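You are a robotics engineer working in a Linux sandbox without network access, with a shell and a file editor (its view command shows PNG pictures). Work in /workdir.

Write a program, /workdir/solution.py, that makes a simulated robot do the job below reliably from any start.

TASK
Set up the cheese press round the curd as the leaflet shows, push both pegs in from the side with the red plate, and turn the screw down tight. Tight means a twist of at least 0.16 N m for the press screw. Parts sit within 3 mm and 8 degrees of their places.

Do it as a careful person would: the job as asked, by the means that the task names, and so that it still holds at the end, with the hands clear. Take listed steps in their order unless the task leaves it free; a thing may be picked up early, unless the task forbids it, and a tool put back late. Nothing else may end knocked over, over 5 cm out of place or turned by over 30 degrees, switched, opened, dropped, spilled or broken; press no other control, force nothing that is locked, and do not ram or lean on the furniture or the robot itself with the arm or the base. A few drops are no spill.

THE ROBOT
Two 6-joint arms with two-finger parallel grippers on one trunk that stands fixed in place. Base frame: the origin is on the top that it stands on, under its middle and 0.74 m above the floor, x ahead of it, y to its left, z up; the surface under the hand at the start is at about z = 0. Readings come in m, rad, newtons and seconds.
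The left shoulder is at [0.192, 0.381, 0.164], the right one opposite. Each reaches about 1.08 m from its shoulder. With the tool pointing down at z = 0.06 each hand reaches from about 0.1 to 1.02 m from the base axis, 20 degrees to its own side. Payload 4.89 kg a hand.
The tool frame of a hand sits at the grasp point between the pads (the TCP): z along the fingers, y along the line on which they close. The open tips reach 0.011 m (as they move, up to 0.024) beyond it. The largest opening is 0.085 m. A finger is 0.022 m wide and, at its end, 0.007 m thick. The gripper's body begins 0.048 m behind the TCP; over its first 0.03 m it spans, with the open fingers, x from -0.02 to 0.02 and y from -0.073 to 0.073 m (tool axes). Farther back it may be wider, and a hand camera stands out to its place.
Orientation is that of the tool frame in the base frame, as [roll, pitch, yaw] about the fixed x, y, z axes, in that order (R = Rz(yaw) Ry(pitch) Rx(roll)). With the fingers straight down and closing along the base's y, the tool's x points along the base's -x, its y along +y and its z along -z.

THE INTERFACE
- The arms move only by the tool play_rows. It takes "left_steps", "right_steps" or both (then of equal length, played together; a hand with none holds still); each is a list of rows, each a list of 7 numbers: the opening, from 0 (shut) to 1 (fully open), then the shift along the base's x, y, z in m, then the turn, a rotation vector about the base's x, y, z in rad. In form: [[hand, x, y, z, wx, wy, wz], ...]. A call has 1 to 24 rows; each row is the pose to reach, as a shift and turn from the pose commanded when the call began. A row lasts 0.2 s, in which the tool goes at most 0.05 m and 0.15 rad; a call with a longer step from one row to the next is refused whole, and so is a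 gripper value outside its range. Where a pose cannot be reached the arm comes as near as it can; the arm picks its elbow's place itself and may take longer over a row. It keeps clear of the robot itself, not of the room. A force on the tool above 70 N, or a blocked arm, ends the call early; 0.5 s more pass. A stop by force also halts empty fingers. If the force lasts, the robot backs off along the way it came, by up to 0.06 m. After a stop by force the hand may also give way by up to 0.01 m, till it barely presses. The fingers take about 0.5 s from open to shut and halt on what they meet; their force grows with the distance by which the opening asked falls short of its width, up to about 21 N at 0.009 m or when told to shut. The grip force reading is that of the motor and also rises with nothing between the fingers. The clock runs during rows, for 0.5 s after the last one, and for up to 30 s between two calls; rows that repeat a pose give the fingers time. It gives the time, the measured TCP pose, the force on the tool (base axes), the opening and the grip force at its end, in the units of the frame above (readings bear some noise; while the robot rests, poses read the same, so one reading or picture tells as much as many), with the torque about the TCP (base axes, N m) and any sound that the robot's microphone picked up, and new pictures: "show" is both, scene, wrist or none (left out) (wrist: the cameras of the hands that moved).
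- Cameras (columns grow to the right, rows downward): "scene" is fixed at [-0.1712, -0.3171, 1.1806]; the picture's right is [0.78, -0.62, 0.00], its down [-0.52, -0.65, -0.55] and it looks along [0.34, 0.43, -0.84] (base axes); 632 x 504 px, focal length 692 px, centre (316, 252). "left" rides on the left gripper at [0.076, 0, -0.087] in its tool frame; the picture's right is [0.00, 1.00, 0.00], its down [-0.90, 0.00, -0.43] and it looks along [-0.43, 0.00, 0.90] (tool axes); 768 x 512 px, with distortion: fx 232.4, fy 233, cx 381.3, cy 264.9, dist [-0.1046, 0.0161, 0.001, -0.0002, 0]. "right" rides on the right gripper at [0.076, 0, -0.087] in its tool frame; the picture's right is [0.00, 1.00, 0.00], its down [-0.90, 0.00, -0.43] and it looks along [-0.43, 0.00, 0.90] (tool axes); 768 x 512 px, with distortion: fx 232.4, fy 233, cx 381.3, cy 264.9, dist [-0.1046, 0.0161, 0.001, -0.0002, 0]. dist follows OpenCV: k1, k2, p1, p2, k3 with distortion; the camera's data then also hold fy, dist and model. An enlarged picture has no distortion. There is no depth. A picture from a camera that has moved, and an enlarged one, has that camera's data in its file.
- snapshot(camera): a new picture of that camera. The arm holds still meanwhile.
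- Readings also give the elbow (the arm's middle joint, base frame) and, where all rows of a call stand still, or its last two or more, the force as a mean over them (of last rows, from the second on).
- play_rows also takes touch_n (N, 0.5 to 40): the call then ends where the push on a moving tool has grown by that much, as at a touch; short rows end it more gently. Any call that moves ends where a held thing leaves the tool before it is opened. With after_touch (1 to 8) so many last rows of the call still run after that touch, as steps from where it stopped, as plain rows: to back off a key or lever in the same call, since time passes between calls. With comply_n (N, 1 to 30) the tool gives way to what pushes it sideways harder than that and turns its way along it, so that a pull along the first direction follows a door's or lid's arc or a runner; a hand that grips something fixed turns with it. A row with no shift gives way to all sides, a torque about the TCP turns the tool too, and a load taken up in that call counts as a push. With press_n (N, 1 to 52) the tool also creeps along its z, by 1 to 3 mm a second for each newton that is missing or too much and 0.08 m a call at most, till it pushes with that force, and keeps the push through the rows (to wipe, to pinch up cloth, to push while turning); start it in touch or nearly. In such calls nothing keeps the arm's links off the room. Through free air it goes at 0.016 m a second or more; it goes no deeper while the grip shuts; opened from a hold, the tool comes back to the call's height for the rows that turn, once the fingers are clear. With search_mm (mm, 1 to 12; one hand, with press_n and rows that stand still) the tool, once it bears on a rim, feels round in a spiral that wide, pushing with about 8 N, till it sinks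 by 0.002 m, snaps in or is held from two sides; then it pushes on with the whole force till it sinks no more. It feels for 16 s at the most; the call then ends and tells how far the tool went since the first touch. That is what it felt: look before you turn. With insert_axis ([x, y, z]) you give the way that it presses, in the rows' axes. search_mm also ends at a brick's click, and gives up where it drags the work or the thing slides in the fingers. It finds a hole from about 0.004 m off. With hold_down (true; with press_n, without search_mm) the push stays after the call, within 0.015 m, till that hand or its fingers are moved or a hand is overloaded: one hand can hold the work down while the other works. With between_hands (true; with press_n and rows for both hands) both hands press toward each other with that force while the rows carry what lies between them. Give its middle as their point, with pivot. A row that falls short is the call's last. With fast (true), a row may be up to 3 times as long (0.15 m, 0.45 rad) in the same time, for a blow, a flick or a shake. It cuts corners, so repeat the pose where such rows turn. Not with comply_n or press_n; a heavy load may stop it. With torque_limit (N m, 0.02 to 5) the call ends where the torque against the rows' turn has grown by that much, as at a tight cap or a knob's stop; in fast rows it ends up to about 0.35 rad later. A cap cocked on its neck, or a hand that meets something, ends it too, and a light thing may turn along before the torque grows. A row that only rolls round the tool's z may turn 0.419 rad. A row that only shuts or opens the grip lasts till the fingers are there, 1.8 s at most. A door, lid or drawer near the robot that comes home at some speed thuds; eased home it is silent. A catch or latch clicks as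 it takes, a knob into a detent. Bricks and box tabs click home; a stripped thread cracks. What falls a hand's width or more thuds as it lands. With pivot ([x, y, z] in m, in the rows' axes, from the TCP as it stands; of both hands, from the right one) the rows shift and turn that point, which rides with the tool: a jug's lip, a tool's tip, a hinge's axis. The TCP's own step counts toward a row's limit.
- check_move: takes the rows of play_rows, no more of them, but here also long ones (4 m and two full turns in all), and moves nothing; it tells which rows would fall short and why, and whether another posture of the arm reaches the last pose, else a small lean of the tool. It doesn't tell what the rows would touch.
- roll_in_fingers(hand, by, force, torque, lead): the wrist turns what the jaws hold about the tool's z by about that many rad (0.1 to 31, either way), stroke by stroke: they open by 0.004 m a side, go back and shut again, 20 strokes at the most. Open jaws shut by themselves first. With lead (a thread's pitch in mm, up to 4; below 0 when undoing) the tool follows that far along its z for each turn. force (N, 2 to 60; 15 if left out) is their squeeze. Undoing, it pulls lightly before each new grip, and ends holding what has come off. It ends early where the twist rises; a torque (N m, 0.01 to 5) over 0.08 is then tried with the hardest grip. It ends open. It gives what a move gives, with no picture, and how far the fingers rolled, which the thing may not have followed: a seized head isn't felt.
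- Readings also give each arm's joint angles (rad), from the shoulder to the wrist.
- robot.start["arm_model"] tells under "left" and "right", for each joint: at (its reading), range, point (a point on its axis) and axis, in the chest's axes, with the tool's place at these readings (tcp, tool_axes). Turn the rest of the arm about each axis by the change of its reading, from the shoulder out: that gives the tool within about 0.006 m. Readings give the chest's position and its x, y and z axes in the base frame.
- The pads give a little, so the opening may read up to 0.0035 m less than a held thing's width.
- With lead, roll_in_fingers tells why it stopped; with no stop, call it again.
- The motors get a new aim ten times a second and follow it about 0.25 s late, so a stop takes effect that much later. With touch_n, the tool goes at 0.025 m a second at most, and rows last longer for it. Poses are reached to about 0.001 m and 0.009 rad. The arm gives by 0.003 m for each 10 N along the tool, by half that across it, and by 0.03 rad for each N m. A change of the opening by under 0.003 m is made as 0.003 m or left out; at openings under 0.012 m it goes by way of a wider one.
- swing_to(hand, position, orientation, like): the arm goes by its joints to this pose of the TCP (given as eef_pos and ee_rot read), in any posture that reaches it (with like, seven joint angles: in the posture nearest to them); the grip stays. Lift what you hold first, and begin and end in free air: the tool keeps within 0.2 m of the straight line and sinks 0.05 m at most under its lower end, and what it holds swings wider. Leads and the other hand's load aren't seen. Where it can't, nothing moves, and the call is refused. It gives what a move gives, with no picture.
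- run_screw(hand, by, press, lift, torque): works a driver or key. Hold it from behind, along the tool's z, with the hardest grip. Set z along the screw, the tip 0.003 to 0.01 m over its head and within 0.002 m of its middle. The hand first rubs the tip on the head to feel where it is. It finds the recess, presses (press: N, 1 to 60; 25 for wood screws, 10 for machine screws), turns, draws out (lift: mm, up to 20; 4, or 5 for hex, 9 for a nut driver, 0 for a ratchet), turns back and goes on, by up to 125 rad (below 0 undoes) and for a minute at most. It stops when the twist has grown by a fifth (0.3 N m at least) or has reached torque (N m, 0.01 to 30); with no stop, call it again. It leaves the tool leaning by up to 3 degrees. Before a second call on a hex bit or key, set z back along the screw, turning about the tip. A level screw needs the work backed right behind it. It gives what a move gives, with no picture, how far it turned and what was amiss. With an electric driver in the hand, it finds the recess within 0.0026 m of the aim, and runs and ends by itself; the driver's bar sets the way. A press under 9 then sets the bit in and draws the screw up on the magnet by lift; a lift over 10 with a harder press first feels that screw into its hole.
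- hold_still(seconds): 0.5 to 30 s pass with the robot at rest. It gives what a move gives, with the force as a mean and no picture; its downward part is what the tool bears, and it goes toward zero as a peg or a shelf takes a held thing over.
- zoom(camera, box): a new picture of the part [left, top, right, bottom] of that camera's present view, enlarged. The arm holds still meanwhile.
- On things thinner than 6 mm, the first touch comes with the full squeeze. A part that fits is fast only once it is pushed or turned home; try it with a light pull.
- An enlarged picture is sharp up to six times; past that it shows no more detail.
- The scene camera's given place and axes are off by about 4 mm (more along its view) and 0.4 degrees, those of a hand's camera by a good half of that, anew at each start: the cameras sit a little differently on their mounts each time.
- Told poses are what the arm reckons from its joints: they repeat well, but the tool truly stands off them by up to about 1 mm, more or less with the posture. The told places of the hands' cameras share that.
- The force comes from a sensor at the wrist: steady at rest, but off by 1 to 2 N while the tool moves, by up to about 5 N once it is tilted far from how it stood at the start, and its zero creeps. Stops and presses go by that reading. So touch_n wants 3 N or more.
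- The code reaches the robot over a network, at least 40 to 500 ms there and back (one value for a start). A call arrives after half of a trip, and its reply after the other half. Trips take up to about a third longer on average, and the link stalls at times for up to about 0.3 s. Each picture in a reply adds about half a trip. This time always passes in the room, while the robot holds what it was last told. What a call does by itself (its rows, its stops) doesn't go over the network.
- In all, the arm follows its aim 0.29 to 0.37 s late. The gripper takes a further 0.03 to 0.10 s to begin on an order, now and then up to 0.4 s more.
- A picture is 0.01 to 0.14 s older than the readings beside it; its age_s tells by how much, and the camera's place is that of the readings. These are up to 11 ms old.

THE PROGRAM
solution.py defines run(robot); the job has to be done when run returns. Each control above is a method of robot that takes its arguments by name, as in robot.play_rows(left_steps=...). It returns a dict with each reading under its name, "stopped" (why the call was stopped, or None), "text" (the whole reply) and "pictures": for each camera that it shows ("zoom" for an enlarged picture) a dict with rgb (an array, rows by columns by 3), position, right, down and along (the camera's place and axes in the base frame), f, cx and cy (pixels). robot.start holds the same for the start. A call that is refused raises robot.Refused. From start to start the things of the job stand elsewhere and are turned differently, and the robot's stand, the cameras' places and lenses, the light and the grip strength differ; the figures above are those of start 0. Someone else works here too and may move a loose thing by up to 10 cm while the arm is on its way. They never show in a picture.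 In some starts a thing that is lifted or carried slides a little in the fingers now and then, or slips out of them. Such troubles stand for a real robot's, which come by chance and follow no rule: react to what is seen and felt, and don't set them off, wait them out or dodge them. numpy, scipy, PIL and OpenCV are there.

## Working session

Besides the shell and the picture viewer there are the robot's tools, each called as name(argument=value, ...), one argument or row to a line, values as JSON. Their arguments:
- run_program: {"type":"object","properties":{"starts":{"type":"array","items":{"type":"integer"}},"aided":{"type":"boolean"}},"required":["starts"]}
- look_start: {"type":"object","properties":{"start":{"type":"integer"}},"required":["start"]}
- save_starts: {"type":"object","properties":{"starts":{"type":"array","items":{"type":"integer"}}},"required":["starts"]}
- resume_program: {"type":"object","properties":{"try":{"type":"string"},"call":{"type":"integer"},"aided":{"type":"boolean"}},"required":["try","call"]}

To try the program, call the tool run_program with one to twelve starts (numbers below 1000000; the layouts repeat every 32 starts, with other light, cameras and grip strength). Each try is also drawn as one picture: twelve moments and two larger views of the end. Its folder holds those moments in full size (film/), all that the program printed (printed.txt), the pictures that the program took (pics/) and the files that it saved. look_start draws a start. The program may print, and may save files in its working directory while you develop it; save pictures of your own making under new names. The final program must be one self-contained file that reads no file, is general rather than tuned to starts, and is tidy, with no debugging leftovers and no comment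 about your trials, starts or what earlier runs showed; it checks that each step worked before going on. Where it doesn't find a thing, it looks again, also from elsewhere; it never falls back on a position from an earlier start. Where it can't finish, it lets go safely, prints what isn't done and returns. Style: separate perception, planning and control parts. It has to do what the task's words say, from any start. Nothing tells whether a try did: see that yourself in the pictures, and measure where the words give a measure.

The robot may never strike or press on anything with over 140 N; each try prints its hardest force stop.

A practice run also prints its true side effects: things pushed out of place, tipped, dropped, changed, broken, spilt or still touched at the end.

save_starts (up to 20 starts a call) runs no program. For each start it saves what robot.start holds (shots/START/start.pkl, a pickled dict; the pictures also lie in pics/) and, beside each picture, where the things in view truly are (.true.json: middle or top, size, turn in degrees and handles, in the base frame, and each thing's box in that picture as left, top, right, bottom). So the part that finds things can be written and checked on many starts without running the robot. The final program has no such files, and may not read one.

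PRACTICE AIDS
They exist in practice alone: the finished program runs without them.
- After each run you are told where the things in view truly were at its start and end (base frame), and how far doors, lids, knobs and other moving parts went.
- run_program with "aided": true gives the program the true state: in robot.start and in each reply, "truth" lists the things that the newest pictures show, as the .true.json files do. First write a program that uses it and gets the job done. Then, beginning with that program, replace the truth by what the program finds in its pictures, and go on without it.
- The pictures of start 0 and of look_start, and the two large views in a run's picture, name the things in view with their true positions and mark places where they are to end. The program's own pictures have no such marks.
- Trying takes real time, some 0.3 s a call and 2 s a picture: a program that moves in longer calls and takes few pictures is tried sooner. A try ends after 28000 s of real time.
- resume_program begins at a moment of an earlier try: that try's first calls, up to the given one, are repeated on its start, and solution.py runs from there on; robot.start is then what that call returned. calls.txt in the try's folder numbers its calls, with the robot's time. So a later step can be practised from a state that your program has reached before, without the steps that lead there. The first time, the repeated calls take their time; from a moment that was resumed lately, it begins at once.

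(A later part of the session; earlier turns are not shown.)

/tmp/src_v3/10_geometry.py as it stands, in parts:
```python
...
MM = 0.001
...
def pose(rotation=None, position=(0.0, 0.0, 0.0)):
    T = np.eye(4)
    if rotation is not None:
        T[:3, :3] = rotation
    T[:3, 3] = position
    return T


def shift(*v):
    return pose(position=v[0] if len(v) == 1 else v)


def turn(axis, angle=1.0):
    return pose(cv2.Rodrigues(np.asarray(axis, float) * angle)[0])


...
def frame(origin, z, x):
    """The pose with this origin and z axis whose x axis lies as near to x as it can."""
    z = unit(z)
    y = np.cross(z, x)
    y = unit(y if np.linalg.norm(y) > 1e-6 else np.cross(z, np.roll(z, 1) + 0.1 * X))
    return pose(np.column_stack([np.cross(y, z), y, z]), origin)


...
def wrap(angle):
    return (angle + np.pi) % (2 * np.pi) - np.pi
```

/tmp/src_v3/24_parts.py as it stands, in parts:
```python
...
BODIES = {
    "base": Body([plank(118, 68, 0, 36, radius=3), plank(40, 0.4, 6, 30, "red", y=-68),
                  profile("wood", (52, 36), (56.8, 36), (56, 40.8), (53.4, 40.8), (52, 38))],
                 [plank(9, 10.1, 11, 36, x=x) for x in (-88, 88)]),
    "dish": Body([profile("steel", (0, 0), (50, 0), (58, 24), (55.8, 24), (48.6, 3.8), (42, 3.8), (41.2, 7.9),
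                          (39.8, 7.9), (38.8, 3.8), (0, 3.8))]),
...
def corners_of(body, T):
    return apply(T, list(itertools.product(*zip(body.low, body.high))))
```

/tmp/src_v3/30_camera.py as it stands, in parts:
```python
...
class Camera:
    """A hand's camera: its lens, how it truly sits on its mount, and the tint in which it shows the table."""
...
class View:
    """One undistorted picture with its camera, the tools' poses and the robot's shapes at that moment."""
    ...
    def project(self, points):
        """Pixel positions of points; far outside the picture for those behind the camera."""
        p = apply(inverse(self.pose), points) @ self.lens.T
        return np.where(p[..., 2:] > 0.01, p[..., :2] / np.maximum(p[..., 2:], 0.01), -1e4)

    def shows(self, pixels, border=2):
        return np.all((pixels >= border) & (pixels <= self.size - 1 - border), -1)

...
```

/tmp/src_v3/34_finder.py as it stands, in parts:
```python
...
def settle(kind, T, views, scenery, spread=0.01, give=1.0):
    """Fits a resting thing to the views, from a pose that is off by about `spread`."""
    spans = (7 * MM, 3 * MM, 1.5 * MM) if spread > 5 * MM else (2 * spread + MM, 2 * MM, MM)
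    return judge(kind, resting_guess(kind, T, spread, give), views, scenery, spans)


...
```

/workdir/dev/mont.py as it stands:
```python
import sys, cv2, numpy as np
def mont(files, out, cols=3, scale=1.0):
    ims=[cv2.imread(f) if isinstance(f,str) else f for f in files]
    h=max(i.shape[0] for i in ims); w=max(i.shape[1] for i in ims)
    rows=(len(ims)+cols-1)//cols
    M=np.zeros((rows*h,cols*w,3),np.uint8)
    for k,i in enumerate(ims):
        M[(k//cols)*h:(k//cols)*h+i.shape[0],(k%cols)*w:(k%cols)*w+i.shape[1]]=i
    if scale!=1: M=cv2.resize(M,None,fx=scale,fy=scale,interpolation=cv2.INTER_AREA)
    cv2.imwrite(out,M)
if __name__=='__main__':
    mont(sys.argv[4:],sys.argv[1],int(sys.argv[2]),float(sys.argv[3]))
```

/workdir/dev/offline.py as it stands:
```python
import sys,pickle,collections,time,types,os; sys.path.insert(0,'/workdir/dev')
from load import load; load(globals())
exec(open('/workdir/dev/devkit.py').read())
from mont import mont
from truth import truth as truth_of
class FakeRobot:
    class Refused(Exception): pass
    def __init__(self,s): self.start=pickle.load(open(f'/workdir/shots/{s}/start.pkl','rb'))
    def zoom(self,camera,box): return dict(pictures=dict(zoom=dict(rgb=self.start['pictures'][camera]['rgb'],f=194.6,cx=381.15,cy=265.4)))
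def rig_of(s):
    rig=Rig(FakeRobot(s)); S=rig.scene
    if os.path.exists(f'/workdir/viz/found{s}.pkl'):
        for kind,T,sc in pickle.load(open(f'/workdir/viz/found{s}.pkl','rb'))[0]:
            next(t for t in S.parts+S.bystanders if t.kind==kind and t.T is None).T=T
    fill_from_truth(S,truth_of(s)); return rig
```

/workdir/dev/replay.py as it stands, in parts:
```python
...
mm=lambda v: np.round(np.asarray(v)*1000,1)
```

```bash
cd /workdir && cat src/30_camera.py; cat src/60_arm.py
```

```text
# ======================================================================================
# Perception: pictures, and fitting the models' edges to them
# ======================================================================================


# Ranges of warmth, greenness and brightness, as logarithms relative to the table's colour.
COLOURS = {"table": ((-0.14, 0.17), (-0.05, 0.05), (-1.0, 0.6)), "blue": ((-2, -0.14), (-0.12, 0.06), (-3, 1)),
           "green": ((-2, 0.1), (0.12, 1), (-2, 1)), "red": ((0.3, 3), (-1, -0.13), (-2, 1)),
           "wood": ((0.42, 1.3), (0.005, 0.17), (-1.0, 1)), "brass": ((0.35, 3), (0.0, 0.5), (-1.4, 1)),
           "brown": ((0.48, 1.4), (-0.12, -0.005), (-1.6, 0.1)), "cream": ((0.36, 0.72), (0.0, 0.09), (-0.6, 1)),
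           "white": ((0.17, 0.5), (-0.04, 0.03), (-0.9, 1)), "paper": ((0.2, 0.7), (-0.04, 0.07), (-0.3, 1)),
           "steel": ((0.15, 0.62), (-0.045, 0.035), (-2, 1)), "black": ((-0.1, 0.58), (-0.08, 0.05), (-3, -0.55))}
COLOUR_SOFTNESS = (0.1, 0.025, 0.2)


def tints_of(rgb):
    r, g, b = np.moveaxis(np.log(np.asarray(rgb, np.float32) + 10), -1, 0)
    return np.stack([r - b, g - (r + b) / 2, (r + g + b) / 3], -1)


def likeness(tints, colour):
    """How well tints go with a colour, from 0 to 1."""
    (low, high), soft = np.float32(COLOURS[colour]).T, np.float32(COLOUR_SOFTNESS)
    a, b, c = np.moveaxis(np.clip(np.minimum(tints - low, high - tints) / soft + 0.5, 0, 1), -1, 0)
    return a * b * c


class Camera:
    """A hand's camera: its lens, how it truly sits on its mount, and the tint in which it shows the table."""

    def __init__(self, picture):
        self.size = np.array(picture["rgb"].shape[1::-1])
        self.lens = np.array([[picture["f"], 0, picture["cx"]], [0, picture.get("fy", picture["f"]), picture["cy"]], [0, 0, 1]])
        self.distortion = np.array(picture.get("dist", np.zeros(5)), float)
        self.correction, self.calibrated = np.eye(4), False
        self.doubt = np.array([2.5 * MM] * 3 + [0.004] * 3)
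        self.samples = []
        self.learn_table(picture["rgb"])

    def box_round(self, points):
        """The part of the plain picture to enlarge: round points in the mount's frame, or all that the fingers leave."""
        low, high = self.size * [0.125, 0], self.size * [0.875, 0.75]
        if points is not None:
            points = np.maximum(apply(inverse(self.correction), points), [-np.inf, -np.inf, 0.01])
            pixels = cv2.projectPoints(points, np.zeros(3), np.zeros(3), self.lens, self.distortion)[0][:, 0]
            low, high = np.clip([pixels.min(0), pixels.max(0)], 0, self.size)
        half = self.size * np.clip(((high - low) / self.size).max(), 1 / 6, 1) / 2
        middle = np.clip((low + high) / 2, half, self.size - half)
        return [int(round(v)) for v in (*(middle - half), *(middle + half))]

    def learn_table(self, rgb):
        tints = tints_of(rgb[::6, ::6]).reshape(-1, 3)
        self.samples.append(tints[(tints[:, 0] < -0.1) & (tints[:, 2] > 4.2)])

    def table_tint(self, tints):
        """The table's tint in one picture, whose exposure is its own."""
        table = np.median(np.vstack(self.samples), 0)
        tints = tints[::4, ::4].reshape(-1, 3)
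        alike = (np.abs(tints - table) < (0.08, 0.03, 0.8)).all(1)
        return np.float32([*table[:2], np.percentile(tints[alike, 2], 60) if alike.mean() > 0.03 else table[2]])


class View:
    """One undistorted picture with its camera, the tools' poses and the robot's shapes at that moment."""

    def __init__(self, picture, camera, told, tools, screens):
        self.rgb = np.ascontiguousarray(picture["rgb"], np.uint8)
        self.camera, self.told, self.tools, self.screens = camera, told, tools, screens
        self.lens = np.array([[picture["f"], 0, picture["cx"] - 0.5], [0, picture["f"], picture["cy"] - 0.5], [0, 0, 1]])
        self.size = np.array(self.rgb.shape[1::-1])

    @property
    def pose(self):
        return self.told @ self.camera.correction

    @property
    def eye(self):
        return self.pose[:3, 3]

    @cached_property
    def tints(self):
        tints = tints_of(cv2.GaussianBlur(self.rgb, (0, 0), 0.8))
        return tints - self.camera.table_tint(tints)

    @cached_property
    def unscreened(self):
        """A mask of the pixels that show no part of the robot."""
        columns, rows = np.meshgrid(*[np.arange(3.5, n, 8) for n in self.size])
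        rays = unit(np.stack([columns, rows, 1 + 0 * rows], -1).reshape(-1, 3) @ (self.pose[:3, :3] @ np.linalg.inv(self.lens)).T)
        far = np.minimum(self.eye[2] / np.maximum(-rays[:, 2], 1e-3), 0.85)[:, None]
        robot = hidden(self.eye + far * rays, self.eye, self.screens) | hidden(self.eye + 0.16 * rays, self.eye, self.screens)
        robot = cv2.dilate(robot.reshape(rows.shape).astype(np.float32), np.ones((3, 3)))
        return 1 - cv2.resize(robot, tuple(self.size), interpolation=cv2.INTER_LINEAR).round()

    def project(self, points):
        """Pixel positions of points; far outside the picture for those behind the camera."""
        p = apply(inverse(self.pose), points) @ self.lens.T
        return np.where(p[..., 2:] > 0.01, p[..., :2] / np.maximum(p[..., 2:], 0.01), -1e4)

    def shows(self, pixels, border=2):
        return np.all((pixels >= border) & (pixels <= self.size - 1 - border), -1)

    def colours_at(self, pixels, blur):
        """Colours at rows of pixel positions, in the picture smoothed by `blur` pixels."""
        low = np.maximum(pixels.min((0, 1)) - 3 * blur - 2, 0).astype(int)
        high = (pixels.max((0, 1)) + 3 * blur + 3).astype(int)
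        part = cv2.GaussianBlur(self.rgb[low[1]:high[1], low[0]:high[0]].astype(np.float32), (0, 0), blur)
        return cv2.remap(part, (pixels - low).astype(np.float32), None, cv2.INTER_LINEAR, borderMode=cv2.BORDER_REPLICATE)


class Guess:
    """A body's pose, in the base frame or in the frame of the tool that carries it.

    `doubt` holds the spreads of its shift and turn along the axes of `pivot`."""

    def __init__(self, body, T, doubt, pivot=None, carrier=None):
        self.body, self.T, self.carrier = body, T, carrier
        self.doubt = np.asarray(doubt, float)
        self.pivot = shift(apply(T, body.middle)) if pivot is None else pivot
        self.moved = np.zeros(6)
        self.support, self.seen = 0.0, 0.0

    def carried(self, view, T):
        return view.tools[self.carrier] @ T if self.carrier else T

    def move(self, step):
        self.T = self.pivot @ shift(step[:3]) @ turn(step[3:]) @ inverse(self.pivot) @ self.T
        self.pivot = self.pivot @ shift(step[:3])
        self.moved += step


Probes = namedtuple("Probes", "point slope weight scale offsets strength")


def probe_edges(view, body, T, screens, span):
    """Look for edges in the picture, up to `span` to each side of the body's visible outline."""
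    outline = body.outline(apply(inverse(T), view.eye))
    point, tangent, normal = apply(T, outline.point), outline.tangent @ T[:3, :3].T, outline.normal @ T[:3, :3].T
    keep = view.shows(view.project(point), 4)
    keep[keep] = ~hidden(point[keep] + 0.3 * MM * normal[keep], view.eye, [(body, T)] + screens)
    if keep.sum() < 4:
        return None
    point, tangent, weight = point[keep], tangent[keep], outline.weight[keep]
    pixel = view.project(point)
    motion = np.stack([(view.project(point + 1e-5 * axis) - pixel) / 1e-5 for axis in np.eye(3)], -1)
    along = np.einsum("nij,nj->ni", motion, tangent)
    across = unit(along)[:, ::-1] * [1, -1]
    slope = np.einsum("ni,nij->nj", across, motion)
    scale = np.linalg.norm(slope, axis=1)
    weight = weight * np.clip(np.linalg.norm(along, axis=1) / scale, 0, 1)

    reach = max(span * np.median(scale), 4.0)
    stride = max(reach / 24, 0.5)
    ticks = np.arange(-int(reach / stride) - 2, int(reach / stride) + 3) * stride
    rung = unit(along) * max(stride, min(0.4 * MM * np.median(scale), 2.5))
    ladders = np.vstack([(pixel + k * rung)[:, None] + ticks[:, None] * across[:, None] for k in (-1, 0, 1)])
    profile = np.log(view.colours_at(ladders, max(stride, 0.7)).reshape(3, len(pixel), -1, 3).mean(0) + 25)
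    change = (profile[:, 2:] - profile[:, :-2]) / (2 * stride) * max(stride, 1.0)
    bright = change.mean(-1)
    contrast = np.sqrt(bright ** 2 + 3 * np.sum((change - bright[..., None]) ** 2, -1))
    before, here, after = contrast[:, :-2], contrast[:, 1:-1], contrast[:, 2:]
    peaks = np.where((here > before) & (here >= after), here, 0)
    best = np.argsort(-peaks, axis=1)[:, :6]
    before, here, after, peaks = (np.take_along_axis(a, best, 1) for a in (before, here, after, peaks))
    offsets = ticks[2:-2][best] + stride * np.clip(0.5 * (after - before) / (2 * here - before - after + 1e-9), -1, 1)
    strength = peaks ** 2 / (peaks ** 2 + 0.025 ** 2) * np.sqrt(peaks / (peaks.max(1, keepdims=True) + 1e-9))
    return Probes(point, slope, weight, scale * outline.roughness[keep], offsets, strength)


def twist_slopes(probes, pivot):
    """How each probe's edge moves in the picture with a shift and turn along the pivot's axes."""
    lever = np.cross(probes.point - pivot[:3, 3], probes.slope)
    return np.hstack([probes.slope @ pivot[:3, :3], lever @ pivot[:3, :3]])


def fit_edges(guesses, views, scenery=(), spans=(6 * MM, 2.5 * MM, MM), cameras=()):
    """Move the guesses (and correct the given cameras) till their edges meet those in the views.

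    Each guess is left with `support`, the share of its outline that was found."""
    doubt = np.concatenate([g.doubt for g in guesses] + [c.doubt for c in cameras])
    corrected = np.zeros(6 * len(cameras))
    for span in spans:
        found, rows, owner = [], [], []
        for view, (i, guess) in itertools.product(views, enumerate(guesses)):
            screens = [(g.body, g.carried(view, g.T)) for g in guesses if g is not guess] + list(scenery) + view.screens
            probes = probe_edges(view, guess.body, guess.carried(view, guess.T), screens, span)
            if probes is not None:
                row = np.zeros((len(probes.point), len(doubt)))
                row[:, 6 * i:6 * i + 6] = twist_slopes(probes, guess.carried(view, guess.pivot))
                if view.camera in cameras:
                    column = 6 * (len(guesses) + cameras.index(view.camera))
                    row[:, column:column + 6] = -twist_slopes(probes, view.pose)
                found.append(probes)
                rows.append(row)
                owner += [i] * len(row)
        if not found:
            for guess in guesses:
                guess.support = guess.seen = 0.0
            return guesses
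        probes, slopes, owner = join(found), np.vstack(rows), np.array(owner)
        moved = np.concatenate([g.moved for g in guesses] + [corrected])
        noise = np.hypot(0.4 * MM * probes.scale, 1.0)
        step = np.zeros(len(doubt))
        for width in np.geomspace(0.6 * span, 0.15 * span, 14):
            sigma = np.maximum(width * probes.scale, 0.9)
            share = probes.strength * np.exp(-0.5 * ((probes.offsets - (slopes @ step)[:, None]) / sigma[:, None]) ** 2)
            total = share.sum(1)
            target = np.sum(share * probes.offsets, 1) / (total + 1e-12)
            weight = probes.weight * total / (total + 0.15) / (noise ** 2 + sigma ** 2)
            step = np.linalg.solve((slopes.T * weight) @ slopes + np.diag(doubt ** -2),
                                   slopes.T @ (weight * target) - moved * doubt ** -2)
        miss = np.abs(probes.offsets - (slopes @ step)[:, None]) / np.maximum(0.5 * MM * probes.scale, 1.2)[:, None]
        met = np.max(np.minimum(1.5 * probes.strength, 1) * np.exp(-0.5 * miss ** 4), 1)
        for i, guess in enumerate(guesses):
            guess.move(step[6 * i:6 * i + 6])
            weight = probes.weight[owner == i]
            guess.seen = weight.sum()
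            guess.support = float(weight @ met[owner == i] / (guess.seen + 5))
        corrected += step[6 * len(guesses):]
        for camera, change in zip(cameras, step[6 * len(guesses):].reshape(-1, 6)):
            camera.correction = camera.correction @ shift(change[:3]) @ turn(change[3:])
    return guesses


def colour_votes(kind, T, view, scenery):
    """For the points of a thing's surface that a view should show: their colours, and how well the view agrees."""
    points, normals, colours = skin_of(kind)
    points, normals = apply(T, points), normals @ T[:3, :3].T
    pixels = view.project(points)
    shown = view.shows(pixels) & (np.sum(normals * unit(view.eye - points), 1) > 0.25) & colours.astype(bool)
    shown[shown] = ~hidden(points[shown] + MM * normals[shown], view.eye, [(BODIES[kind], T)] + scenery + view.screens)
    columns, rows = np.round(pixels[shown]).astype(int).T
    tints, colours = view.tints[rows, columns], colours[shown]
    votes = np.zeros(len(colours))
    for colour in set(colours):
        votes[colours == colour] = likeness(tints[colours == colour], colour)
    return colours, votes


def colour_match(kind, T, views, scenery):
    """The share of a thing's surface that has the right colour in the views."""
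    votes = np.concatenate([[]] + [colour_votes(kind, T, view, scenery)[1] for view in views])
    return votes.sum() / (len(votes) + 2)
# ======================================================================================
# Control: the arms
# ======================================================================================


class Trouble(Exception):
    """A step did not go as planned; `where` is the spot that wants a new look."""

    def __init__(self, what, where=None):
        super().__init__(what)
        self.where = where


class OutOfReach(Trouble):
    """The robot would not take an arm where it was asked to go."""


class Slipped(Trouble):
    """A part has left the hand."""


class Unfinished(Exception):
    """The job can't be brought to its end."""


class Arm:
    """One arm with its gripper and camera. `aim` is the pose that its last command leads to."""

    # Angles of the first joint that take the arm out of the other one's way, the best first.
    PARKING = (-1.0, -1.3, -0.7, -0.4, -0.1, 0.2, 0.6)
    PARKING_FAR_OUT = (-2.15, -1.9, -1.6, -1.3, 0.3, 0.6)

    def __init__(self, rig, name):
        self.rig, self.name = rig, name
        self.kinematics = Kinematics(rig.state["arm_model"][name], rig.state["chest position"])
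        self.camera = Camera(rig.state["pictures"][name])
        self.aim, self.opening = self.tool, FULL_GAP
        self.load, self.first_hold, self.first_gap = None, None, None
        self.planned_parking, self.missed = None, []

    def reading(self, what):
        return np.array(self.rig.state[f"{self.name}_{what}"], float)

    @property
    def tool(self):
        return pose(Rotation.from_euler("xyz", self.reading("ee_rot")).as_matrix(), self.reading("eef_pos"))

    @property
    def joints(self):
        limits = self.kinematics.limits
        return np.clip(self.reading("joint angles")[Kinematics.JOINTS], limits[:, 0] + 1e-3, limits[:, 1] - 1e-3)

    @property
    def gap(self):
        return float(self.reading("finger_gap"))

    @property
    def load_astray(self):
        """Whether the fingers have shut further on their load, which must then have slid a long way in them."""
        return self.first_gap - self.gap > (8 if self.load.thing.kind == "screw" else 3) * MM

    @property
    def other(self):
        return next(arm for arm in self.rig.arms if arm is not self)

    def capsules(self, q=None):
        """The links and the hand's bulk as capsules."""
        q = self.joints if q is None else q
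        T = self.kinematics.forward(q)
        hand = [((0, 0, -0.15), (0, 0, -0.1), 0.043), ((0, -0.045, -0.07), (0, 0.045, -0.07), 0.03),
                ((0, -0.04, -0.01), (0, 0.04, -0.01), 0.03), ((-0.04, 0, -0.1), (0.085, 0, -0.1), 0.028)]
        rods = arm_capsules(self.kinematics, q) + [(apply(T, a), apply(T, b), r) for a, b, r in hand]
        return [Capsule(*rod, OTHER_BERTH) for rod in rods]

    def mover(self, gap, load, ignore=()):
        """This arm in the scene, with the other one where it stands or is about to be parked."""
        return Mover(self.rig.scene, self.kinematics, gap, load, ignore, self.other.capsules(self.other.planned_parking))

    def play(self, poses, **options):
        """One call through these poses; gives why it stopped, or None."""
        rows = [[min(max(self.opening / FULL_GAP, 0.0), 1.0), *(T[:3, 3] - self.aim[:3, 3]), *rotvec_between(self.aim, T)]
                for T in poses]
        settles = len(poses) > 1 and poses[-1] is poses[-2] and distance(self.aim, poses[-1]) > 1.5 * MM
        stopped = self.rig.call("play_rows", **{f"{self.name}_steps": np.array(rows).tolist()}, **options)["stopped"]
        if not stopped and not close_to(self.tool, poses[-1], 0.012, 0.1):
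            stopped = "fell short"
        self.aim = self.tool if stopped else blend(poses[-1], self.tool, 0.6 * settles)
        return stopped

    def follow(self, legs, speed=1.0, **options):
        """Goes along legs of closely spaced poses, pausing at their ends; tells whether a touch ended it."""
        rows, last = [], self.aim
        for leg in legs:
            poses = [T for A, B in zip([last] + list(leg), leg) for T in line(A, B, 0.005 * speed, 0.02 * speed)]
            for T, after in zip(poses, poses[1:]):
                if (distance(last, after) > 0.044 * speed
                        or np.linalg.norm(rotvec_between(last, after)) > 0.135 * min(2 * speed, 1)):
                    rows.append(T)
                    last = T
            last = poses[-1]
            rows += [last, last]
        while rows:
            count = next(n for n in range(min(len(rows), 24), 0, -1)
                         if all(np.linalg.norm(rotvec_between(self.aim, T)) < 2.8 for T in rows[:n]))
            way, rows = [self.aim] + rows[:count], rows[count:]
            stopped = self.play(way[1:], **options)
            unsteady = stopped and "left the tool" in stopped
            if unsteady:
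                self.grip(self.opening)
            if self.load and self.is_empty():
                raise self.lost()
            if stopped and "as much as was asked" in stopped:
                return True
            if unsteady:
                raise Trouble(f"the {self.name} hand's grip was unsteady")
            if stopped:
                where = self.tool[:3, 3]
                self.retrace(way)
                if stopped == "fell short":
                    raise OutOfReach(f"the {self.name} arm could not go all the way")
                raise Trouble(f"the {self.name} arm was stopped: {stopped}", where)
        return False

    def retrace(self, way):
        """Goes a few centimetres back along a way on which the arm was stopped."""
        way = way[:1] + [T for A, B in zip(way, way[1:]) for T in line(A, B, 0.01, 0.05)]
        reached = int(np.argmin([distance(T, self.aim) + 0.1 * np.linalg.norm(rotvec_between(T, self.aim)) for T in way]))
        back = way[max(reached - 5, 0):reached + 1][::-1]
        self.play((line(self.aim, back[0], 0.02, 0.1) + back[1:])[:24])

    def go(self, T, speed=1.0, **options):
        return self.follow([[T]], speed, **options)

    def sight_load(self, views):
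        """The load as it shows in views taken where the hand is now, or None."""
        holds = [self.first_hold] + [self.load.T] * (not close_to(self.load.T, self.first_hold, 3 * MM, 0.05))
        sighting = fit_held(self.load.thing.kind, [self.tool @ T for T in holds], self.tool, self.gap, views,
                            self.rig.scene.scenery())
        return sighting if max(sighting.score, sighting.support - 0.3) > 0.4 else None

    def is_empty(self):
        """Whether the fingers have shut on nothing or, left ajar for a soft load, neither feel it nor are seen with it."""
        return self.gap < 2 * MM or self.reading("grasp_force") < 0.45 and not self.sight_load([self.look_at_load()])

    def lost(self):
        """Notes that the load has left the hand."""
        thing, where = self.load.thing, apply(self.tool @ self.load.T, self.load.thing.body.middle)
        thing.held, self.load = False, None
        return Slipped(f"the {thing.kind} slipped out of the {self.name} hand", where)

    def grip(self, opening):
        """Sets the opening and waits for the fingers; a soft thing that gives way may end a call early."""
        self.opening = opening
        for _ in range(6):
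            if not self.play([self.aim] * 3):
                break

    def route_to(self, T):
        q, mover = self.kinematics.solve(T), self.mover(self.gap, self.load)
        return mover.route(self.joints, q) if mover.room(q)[0] > -2 * MM else None

    def travel(self, T, speed=1.0):
        """Goes to a pose by a free route; tells whether it got there."""
        legs = self.route_to(T)
        if legs is not None:
            legs = [list(self.kinematics.chain(leg)["tool"][1:]) for leg in legs] or [[T]]
            legs[-1][-1] = T
            with suppress(OutOfReach):
                if self.load and not self.load_astray and len(legs) > 1:
                    self.follow(legs[:-1], speed)
                    legs = legs[-1:]
                    if self.load_astray:
                        raise Trouble(f"the {self.load.thing.kind} has shifted in the hand")
                self.follow(legs, speed)
                return True
        return False

    def move_to(self, T, speed=1.0):
        if not self.travel(T, speed):
            raise OutOfReach(f"the {self.name} arm found no free route")

    @contextmanager
    def heading_for(self, T):
        """If within this the arm does not get where it should, the pose is noted as one to avoid."""
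        try:
            yield
        except OutOfReach:
            self.missed.append(T)
            raise

    def withdraw(self):
        """Backs the hand out of a tight spot, the way that gains most room without touching anything."""
        ways = [Z, -self.aim[:3, 2]] + ([(self.aim @ self.load.T)[:3, 2]] if self.load and self.load.thing.kind == "peg" else [])
        lines = slide(np.array([self.aim] * len(ways)), np.array(ways), np.linspace(0, STANDOFF, 11))
        rooms = self.mover(self.gap, self.load).room(self.kinematics.solve(lines.reshape(-1, 4, 4))).reshape(len(ways), -1)
        merit = np.where(np.cumprod(rooms > min(rooms[0, 0], 0) - 2.5 * MM, 1), np.minimum(rooms, 0.02), -1.0)
        merit += 0.05 * np.minimum(rooms.min(1, keepdims=True), 0)
        way, step = np.unravel_index(np.argmax(merit), merit.shape)
        if step:
            with suppress(OutOfReach):
                self.go(lines[way, step], 0.12, touch_n=10)

    def raised_at(self, pans):
        """A raised posture at the first of these pans that the arm can swing to, or None: a post may bar its shoulder."""
        mover = Mover(self.rig.scene, self.kinematics, self.gap, self.load)
        for pan, (far, high) in itertools.product(pans, ((0.33, 0.42), (0.2, 0.45))):
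            q = self.kinematics.from_polar(np.array([[pan, far, high, 0, 0, 0]]))[0]
            if mover.room(q)[0] > SCANT and mover.route(self.joints, q, (SCANT,), thorough=False) is not None:
                return q
        return None

    def can_face(self, spot):
        x, y, _ = (spot - self.kinematics.base) * self.kinematics.mirror
        return self.raised_at([np.arctan2(y, x) - 0.2]) is not None

    def parking(self, pans=PARKING):
        """The best posture out of the way that this arm can get to."""
        q = self.raised_at(pans)
        return self.joints if q is None else q

    def park(self, q=None):
        """Makes way for the other arm; tells whether it could."""
        q = self.parking() if q is None else q
        return np.abs(q - self.joints).max() < 0.03 or self.travel(self.kinematics.forward(q))

    def view(self, picture):
        screens = [(capsule, np.eye(4)) for capsule in self.rig.scene.stand]
        for arm in self.rig.arms:
            capsules = arm.capsules()
            screens += [(capsule, np.eye(4)) for capsule in (capsules[:4] if arm is self else capsules[:8] + capsules[10:])]
            screens.append((gripper_body(round(arm.gap / MM)), arm.tool))
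        return View(picture, self.camera, self.tool @ CAMERA_MOUNT, {arm.name: arm.tool for arm in self.rig.arms}, screens)

    def look(self, points=None, margin=0.008):
        """A view from the hand's camera: enlarged round the points, or else of all that lies clear of the fingers."""
        if points is not None:
            points = np.vstack([points + s * margin * axis for axis in np.eye(3) for s in (-1, 1)])
            points = apply(inverse(self.tool @ CAMERA_MOUNT), points)
        picture = self.rig.robot.zoom(camera=self.name, box=self.camera.box_round(points))["pictures"]["zoom"]
        if points is None:
            self.camera.learn_table(picture["rgb"])
        return self.view(picture)

    def look_at_load(self):
        return self.look(apply(self.tool @ self.load.T, skin_of(self.load.thing.kind)[0][::7]), 0.012)


class Rig:
    """The robot: its latest readings, both arms and the scene before it."""

    def __init__(self, robot):
        self.robot, self.state = robot, dict(robot.start)
        self.arms = [Arm(self, name) for name in ("left", "right")]
        self.scene = Scene([arm.kinematics.base for arm in self.arms])

    @property
    def ready_arms(self):
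        """The arms whose cameras are calibrated, if there are any."""
        return [arm for arm in self.arms if arm.camera.calibrated] or self.arms

    def call(self, control, **arguments):
        try:
            reply = getattr(self.robot, control)(**arguments)
        except self.robot.Refused as refusal:
            raise Trouble(f"a move was refused: {refusal}") from refusal
        self.state.update(reply)
        return reply

    @contextmanager
    def arms_parked(self, pans):
        """Within this, each arm is planned as if the other one had made way."""
        for arm, q in [(arm, arm.parking(pans)) for arm in self.arms]:
            arm.planned_parking = q
        try:
            yield
        finally:
            for arm in self.arms:
                arm.planned_parking = None
```

```bash
cd /workdir && cat > dev/timeline.py <<'E'
# base and stack as each zoom of a plain run shows them: python dev/timeline.py RUN x y yaw [first last]
exec(open('/workdir/dev/replay.py').read())
d='/workdir/runs/'+sys.argv[1]; B=shift(float(sys.argv[2]),float(sys.argv[3]),0)@turn(Z,np.radians(float(sys.argv[4])))
calls=[l.split() for l in open(d+'/calls.txt')]; zooms=[(int(c[0]),float(c[1])) for c in calls if c[3]=='zoom']
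pics=sorted(glob.glob(d+'/pics/*_zoom.png'))
def cam(name):
    J=json.load(open(f'{d}/pics/000_{name}.json')); return Camera(dict(rgb=cv2.imread(f'{d}/pics/000_{name}.png')[...,::-1],f=J['f'],cx=J['cx'],cy=J['cy']))
camera=cam('left')
def load(p):
    J=json.load(open(p[:-3]+'json')); C=pose(np.array([J['right'],J['down'],J['along']]).T,J['position']); C=frame(C[:3,3],C[:3,2],C[:3,0])
    return View(dict(rgb=cv2.imread(p)[...,::-1],f=J['f'],cx=J['cx'],cy=J['cy']),camera,C,{},[]),J
H={'dish':36,'hoop':44.8,'follower':80.8,'block':102.1}
if __name__=='__main__':
  lo,hi=(int(a) for a in (sys.argv[5:7] or (0,9999)))
  for (n,t),p in zip(zooms,pics):
    if not lo<=n<=hi: continue
    v,J=load(p)
    if v.shows(v.project(corners_of(BODIES['base'],B))).sum()<4: continue
    s=settle('base',B,[v],[],0.006)
    if s.support<0.45: continue
    out=f"{n:4d} {t:6.0f}s {os.path.basename(p)[:3]} f{J['f']:.0f} eye{np.round(v.eye,2)} base {s.support:.2f} {mm(s.T[:2,3]-B[:2,3])} {np.degrees(wrap(np.arctan2(s.T[1,0],s.T[0,0])-np.arctan2(B[1,0],B[0,0]))):.1f}"
    for k,h in H.items():
        q=settle(k,s.T@shift(0,0,h*MM),[v],[],0.003,0.5)
        if q.support>0.55: out+=f" {k[:4]} {q.support:.2f}{mm(q.T[:2,3]-s.T[:2,3])}"
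    print(out,flush=True)
E
timeout 560 python dev/timeline.py 064_start210 0.343 0.121 -93
```

```text
   1      0s 001 f260 eye[0.45 0.54 0.37] base 0.53 [4.5 3. ] -2.5
   2      0s 002 f260 eye[ 0.4  -0.01  0.37] base 0.91 [-1.6 -4.2] 0.4
   4      4s 004 f260 eye[0.53 0.59 0.45] base 0.79 [-1.9 -0.6] 0.2
   6      6s 007 f260 eye[0.39 0.51 0.45] base 0.80 [-0.2 -0.4] 0.1
   8     11s 009 f260 eye[0.37 0.02 0.46] base 0.90 [-4.9  0.3] 0.7
  10     13s 012 f260 eye[ 0.23 -0.07  0.46] base 0.94 [-4.2  0.8] 0.5
  14     32s 018 f260 eye[ 0.13 -0.06  0.43] base 0.79 [-0.9 -3.5] 0.6
  16     35s 020 f260 eye[ 0.35 -0.07  0.44] base 0.82 [-2.3 -3.6] 0.4
  18     37s 022 f260 eye[ 0.51 -0.21  0.44] base 0.80 [-2.4 -2.9] 0.4
  20     39s 025 f260 eye[ 0.26 -0.24  0.43] base 0.75 [-1.8 -4. ] 0.5
  24     44s 030 f260 eye[ 0.27 -0.51  0.43] base 0.66 [-1.2 -4.3] 0.4
  30     57s 038 f260 eye[0.53 0.25 0.45] base 0.74 [-0.6 -0.8] 0.1
  32     59s 040 f260 eye[0.37 0.28 0.45] base 0.77 [ 0.3 -1.4] 0.2
  35     68s 044 f260 eye[ 0.17 -0.01  0.42] base 0.77 [-2.3  4.8] 0.1
  37     70s 046 f260 eye[0.35 0.07 0.43] base 0.76 [-5.1  5.7] 0.2
  39     72s 049 f260 eye[0.51 0.21 0.44] base 0.61 [-4.8  5.8] -1.4
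  41     74s 051 f260 eye[0.26 0.24 0.43] base 0.82 [-7.2  6.3] 0.1
  43     77s 054 f260 eye[0.51 0.52 0.44] base 0.50 [-4.7  4.1] -2.1
  45     79s 056 f260 eye[0.27 0.5  0.43] base 0.75 [-8.8  2.9] 0.2
  47     82s 058 f260 eye[0.19 0.72 0.43] base 0.53 [-6.8  1.8] 0.3
  52    123s 065 f416 eye[0.34 0.13 0.29] base 0.98 [-3.2 -3.3] 0.5
  54    126s 067 f402 eye[0.47 0.05 0.28] base 0.87 [-4.1  0.6] 0.5
  58    141s 073 f404 eye[0.2  0.19 0.28] base 0.84 [-2.5  0.5] 0.4
  61    148s 077 f469 eye[0.34 0.13 0.29] base 0.97 [-0.   1.5] 0.5
  68    170s 086 f363 eye[0.35 0.11 0.29] base 0.88 [ 3.2 -0.9] 0.1
  70    174s 088 f398 eye[0.22 0.02 0.28] base 0.83 [-2.  -5.1] 0.0
  74    188s 093 f414 eye[0.45 0.23 0.28] base 0.82 [-3.3 -4.2] 0.1
  76    193s 096 f351 eye[0.35 0.11 0.29] base 0.84 [-6.5  0.8] 0.2
  81    213s 102 f260 eye[0.24 0.45 0.19] base 0.54 [-3.1  4.4] 0.1
  84    216s 105 f260 eye[0.23 0.44 0.15] base 0.55 [-2.1  4.7] 0.1
  90    226s 112 f508 eye[0.23 0.43 0.18] base 0.48 [-2.8  1.8] 0.2
  93    232s 115 f500 eye[0.27 0.21 0.18] base 0.46 [-4.   2.3] 0.1
  94    232s 116 f479 eye[0.27 0.21 0.18] base 0.49 [-4.   2.5] 0.2
  95    233s 117 f260 eye[0.27 0.21 0.18] base 0.52 [-4.4  2.5] 0.2
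  97    239s 120 f502 eye[0.27 0.21 0.16] base 0.52 [-3.8  2.3] 0.1
  98    239s 121 f425 eye[0.27 0.21 0.16] base 0.54 [-3.9  2.5] 0.2
  99    242s 122 f260 eye[0.27 0.21 0.16] base 0.53 [-4.1  2.6] 0.1
 105    255s 129 f598 eye[0.27 0.24 0.22] base 0.57 [-4.4  2.7] 0.1 dish 0.73[-0.  -0.3]
 123    290s 149 f254 eye[0.38 0.04 0.17] base 0.47 [-2.3 -3. ] 0.2 dish 0.58[ 0.1 -2.7]
 126    292s 152 f242 eye[0.38 0.04 0.15] base 0.48 [-2.1 -2.2] 0.2 dish 0.62[ 0.2 -3.7]
 127    293s 153 f260 eye[0.38 0.04 0.15] base 0.47 [-2. -2.] 0.2 dish 0.62[ 0.2 -3.9]
 150    341s 179 f260 eye[0.27 0.14 0.21] base 0.50 [-3.   4.1] 0.0 dish 0.55[ 0.3 -1.2]
 153    349s 182 f383 eye[0.27 0.14 0.19] base 0.47 [-2.6  3.8] 0.1 dish 0.58[-0.  -1.2]
 154    351s 183 f260 eye[0.27 0.14 0.19] base 0.53 [-2.9  3.8] 0.0
 175    385s 206 f368 eye[0.27 0.14 0.24] base 0.48 [-3.3  4.3] 0.1 dish 0.63[ 0.4 -1. ]
 176    387s 207 f260 eye[0.27 0.14 0.24] base 0.53 [-3.3  4.2] 0.1 dish 0.58[ 0.3 -1. ]
 179    395s 211 f358 eye[0.27 0.14 0.21] base 0.48 [-3.2  4. ] 0.0
 180    397s 212 f260 eye[0.27 0.14 0.21] base 0.52 [-3.2  4. ] 0.0
 202    438s 235 f482 eye[0.27 0.14 0.25] base 0.48 [-3.3  4.5] 0.0 dish 0.61[ 0.3 -1. ]
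 203    439s 236 f260 eye[0.27 0.14 0.25] base 0.58 [-3.4  4.5] 0.1 dish 0.60[ 0.4 -0.9]
 206    447s 240 f473 eye[0.27 0.14 0.23] base 0.50 [-2.8  4.3] 0.1 dish 0.63[ 0.1 -1. ]
 207    447s 241 f260 eye[0.27 0.14 0.23] base 0.59 [-3.2  4.3] 0.0 dish 0.62[ 0.4 -1. ]
 231    490s 267 f522 eye[0.31 0.13 0.26] base 0.46 [-3.   4.1] 0.0
 232    490s 268 f260 eye[0.31 0.13 0.26] base 0.55 [-3.   4.2] 0.0 dish 0.58[ 0.5 -1. ]
 254    536s 291 f1366 eye[ 0.33 -0.04  0.33] base 0.64 [ 1.7 -1.2] 0.5
 255    536s 292 f617 eye[ 0.33 -0.04  0.33] base 0.47 [ 1.6 -1.2] 0.6
 256    536s 293 f260 eye[ 0.33 -0.04  0.33] base 0.56 [ 1.3 -0.8] 0.9
 258    543s 296 f1359 eye[ 0.34 -0.04  0.31] base 0.66 [ 1.5 -1.3] 0.4
 260    544s 298 f260 eye[ 0.34 -0.04  0.31] base 0.53 [ 1.1 -1.1] 0.7
 280    582s 319 f1359 eye[0.34 0.13 0.33] base 0.45 [1.8 6.1] 0.4 dish 0.90[-0.2 -7.6]
 281    582s 320 f277 eye[0.34 0.13 0.33] base 0.51 [1.7 5. ] 0.5 dish 0.73[-0.2 -6.5] foll 0.73[-1.9 -5.1]
 284    584s 323 f269 eye[0.34 0.13 0.31] base 0.47 [1.6 1.1] 0.4 dish 0.69[-0.1 -2.9] foll 0.67[-1.8 -1.5] bloc 0.91[-1.7 -1.6]
 291    594s 330 f1359 eye[0.34 0.13 0.33] base 0.50 [ 1.4 -1.5] 0.4 dish 0.89[ 0.1 -0.2]
 292    594s 331 f274 eye[0.34 0.13 0.33] base 0.49 [1.3 1.2] 0.4 dish 0.75[-0.1 -3. ] hoop 0.67[-1.3 -2. ] foll 0.71[-1.6 -1.6] bloc 0.91[-1.5 -1.5]
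 295    596s 334 f269 eye[0.34 0.13 0.31] base 0.48 [1.5 1.1] 0.4 dish 0.69[-0.  -2.9] hoop 0.64[-1.3 -1.9] foll 0.68[-1.8 -1.6] bloc 0.91[-1.7 -1.6]
 303    606s 343 f274 eye[0.34 0.13 0.33] base 0.48 [1.4 1.6] 0.4 dish 0.72[-0.1 -3.4] foll 0.71[-1.7 -1.9] bloc 0.91[-1.6 -1.8]
 305    608s 345 f1367 eye[0.34 0.13 0.31] base 0.48 [ 1.4 -1.6] 0.4 dish 0.91[ 0.1 -0.3]
 306    608s 346 f269 eye[0.34 0.13 0.31] base 0.47 [1.6 1.1] 0.4 dish 0.70[-0.1 -2.9] foll 0.68[-1.8 -1.4] bloc 0.91[-1.7 -1.5]
 313    618s 353 f1365 eye[0.34 0.13 0.33] base 0.46 [2. 4.] 0.5 dish 0.90[-0.2 -5.8]
 314    618s 354 f273 eye[0.34 0.13 0.33] base 0.49 [1.5 1. ] 0.5 dish 0.72[ 0.1 -2.9] foll 0.70[-1.7 -1.4] bloc 0.91[-1.5 -1.4]
 317    620s 357 f269 eye[0.34 0.13 0.3 ] base 0.47 [1.5 1.2] 0.4 dish 0.64[-0.  -2.9] foll 0.69[-1.8 -1.4] bloc 0.91[-1.7 -1.5]
 324    630s 364 f1358 eye[0.34 0.13 0.33] base 0.50 [ 1.5 -1.5] 0.4 dish 0.90[ 0.1 -0.2]
 325    630s 365 f272 eye[0.34 0.13 0.33] base 0.48 [1.5 1.3] 0.4 dish 0.75[-0.1 -3.2] foll 0.71[-1.6 -1.7] bloc 0.91[-1.6 -1.7]
 327    632s 367 f1366 eye[0.34 0.13 0.3 ] base 0.47 [ 1.6 -1.5] 0.4 dish 0.90[ 0.2 -0.2]
 328    632s 368 f269 eye[0.34 0.13 0.31] base 0.47 [1.6 1.2] 0.4 dish 0.67[-0.  -2.9] foll 0.68[-1.8 -1.4] bloc 0.91[-1.6 -1.5]
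 335    644s 376 f1111 eye[0.34 0.13 0.35] base 0.65 [ 1.5 -1.7] 0.5 dish 0.66[ 0.1 -0.2]
 338    649s 379 f376 eye[ 0.23 -0.04  0.16] base 0.48 [ 2.9 -0.3] 0.5 hoop 0.74[-4.1 -2.9]
 340    650s 381 f372 eye[ 0.23 -0.04  0.16] base 0.49 [ 2.5 -0.5] 0.5 hoop 0.65[-3.2 -2.4]
 342    652s 383 f295 eye[ 0.23 -0.03  0.12] base 0.48 [ 2.5 -0.3] 0.6 hoop 0.66[5.3 6. ]
 348    661s 389 f248 eye[ 0.23 -0.02  0.15] base 0.52 [ 2.4 -0.9] 0.4 dish 0.57[-0.2 -0.4]
 382    737s 425 f391 eye[-0.01  0.08  0.37] base 0.50 [-3.8 -0.4] -0.4 dish 0.57[-0.3 -0.9] hoop 0.67[-8.2 -0.5] bloc 0.78[-3.3  0.1]
 386    774s 430 f446 eye[0.48 0.25 0.35] base 0.48 [-5.4 -4.7] 0.0 hoop 0.57[-0.5  0.2] bloc 0.91[-0.1  1. ]
 392    789s 436 f445 eye[ 0.22 -0.01  0.35] base 0.50 [-1.8 -4.3] 0.0 dish 0.60[-0.1 -1.1] hoop 0.59[-0.6  0.1] bloc 0.90[-1.4 -0.3]
 399    821s 444 f319 eye[0.06 0.14 0.2 ] base 0.45 [-3.4  2.6] -2.7 dish 0.63[ 1.5 -0.8]
 421    855s 466 f337 eye[0.35 0.2  0.34] base 0.46 [3.6 3.2] 0.2
 459    961s 506 f260 eye[0.22 0.04 0.32] base 0.47 [ 0.1 -3.3] 0.2
 463    968s 510 f260 eye[0.24 0.04 0.32] base 0.52 [ 0.7 -4. ] 0.6 hoop 0.56[-2.9  1.4]
 468    977s 515 f260 eye[0.22 0.04 0.32] base 0.51 [ 0.5 -4.8] 0.7
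 472    984s 520 f260 eye[0.23 0.04 0.32] base 0.50 [ 0.3 -1.3] 0.5
 546   1189s 597 f260 eye[0.22 0.21 0.32] base 0.52 [0.4 0.3] 0.6
 550   1195s 601 f260 eye[0.24 0.21 0.32] base 0.54 [1.1 0.4] 0.4
 574   1262s 626 f260 eye[0.46 0.05 0.21] base 0.52 [3.9 1.5] 0.1 dish 0.63[0.  0.1] hoop 0.59[ 1.5 -0.9] bloc 0.82[-2.3  1.8]
 587   1286s 640 f194 eye[0.19 0.09 0.16] base 0.59 [-0.1 -5.2] -0.0 dish 0.77[-0.9  1.1]
 629   1354s 682 f450 eye[0.47 0.25 0.43] base 0.49 [-4.6 -5. ] 0.2
 635   1369s 689 f443 eye[ 0.21 -0.    0.43] base 0.51 [-0.7 -3.9] 0.1 hoop 0.59[-1.8  0.9] bloc 0.56[-2.6  0.7]
 742   1660s 799 f448 eye[0.47 0.25 0.43] base 0.49 [-4.4 -4.7] 0.2
 748   1675s 806 f445 eye[ 0.21 -0.    0.43] base 0.49 [-1.1 -3.6] -0.5 dish 0.55[-0.1 -0.3] hoop 0.57[-1.4  1. ] bloc 0.59[-2.1  0.6]
```

```bash
cd /workdir/runs/064_start210 && sed -n 250,345p calls.txt | awk '{printf "%s:%s:%s  ", $1,$2,substr($4,1,1)}'; cd /workdir; python dev/mont.py /tmp/m.png 3 0.6 runs/064_start210/pics/{319,320,322,323,330,333,345,367,376}_zoom.png; ls runs/064_start210/pics | grep -E "^3[1-8].*png" | tr '\n' ' '
```

```text
250:530.2:p  251:530.3:z  252:534.0:p  253:535.5:p  254:535.6:z  255:535.7:z  256:536.2:z  257:543.3:p  258:543.4:z  259:543.5:z  260:544.0:z  261:550.2:p  262:554.3:p  263:555.8:p  264:557.8:p  265:559.5:p  266:559.5:z  267:561.2:p  268:564.0:p  269:564.1:z  270:565.8:p  271:565.9:z  272:567.2:p  273:569.9:p  274:571.4:p  275:573.2:p  276:574.7:p  277:574.8:z  278:579.5:p  279:581.8:p  280:581.9:z  281:582.0:z  282:583.7:p  283:583.8:z  284:583.9:z  285:585.4:p  286:587.0:p  287:588.5:p  288:590.3:p  289:592.6:p  290:593.9:p  291:593.9:z  292:594.0:z  293:595.8:p  294:595.8:z  295:595.9:z  296:597.5:p  297:599.0:p  298:600.5:p  299:602.2:p  300:604.6:p  301:605.8:p  302:605.9:z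  303:606.0:z  304:607.8:p  305:607.8:z  306:607.9:z  307:609.5:p  308:610.9:p  309:612.4:p  310:614.2:p  311:616.5:p  312:617.8:p  313:617.8:z  314:617.9:z  315:619.6:p  316:619.6:z  317:619.8:z  318:621.2:p  319:622.8:p  320:624.2:p  321:626.0:p  322:628.3:p  323:629.5:p  324:629.6:z  325:629.7:z  326:631.5:p  327:631.5:z  328:631.7:z  329:633.2:p  330:634.9:p  331:638.6:p  332:640.1:p  333:642.0:p  334:643.8:p  335:643.9:z  336:646.2:p  337:648.9:p  338:649.0:z  339:650.4:p  340:650.5:z  341:652.2:p  342:652.2:z  343:653.5:p  344:656.3:p  345:657.8:p  316_zoom.png 319_zoom.png 320_zoom.png 322_zoom.png 323_zoom.png 330_zoom.png 331_zoom.png 333_zoom.png 334_zoom.png 342_zoom.png 343_zoom.png 345_zoom.png 346_zoom.png 353_zoom.png 354_zoom.png 356_zoom.png 357_zoom.png 364_zoom.png 365_zoom.png 367_zoom.png 368_zoom.png 376_zoom.png 379_zoom.png 381_zoom.png 383_zoom.png 389_zoom.png 
```

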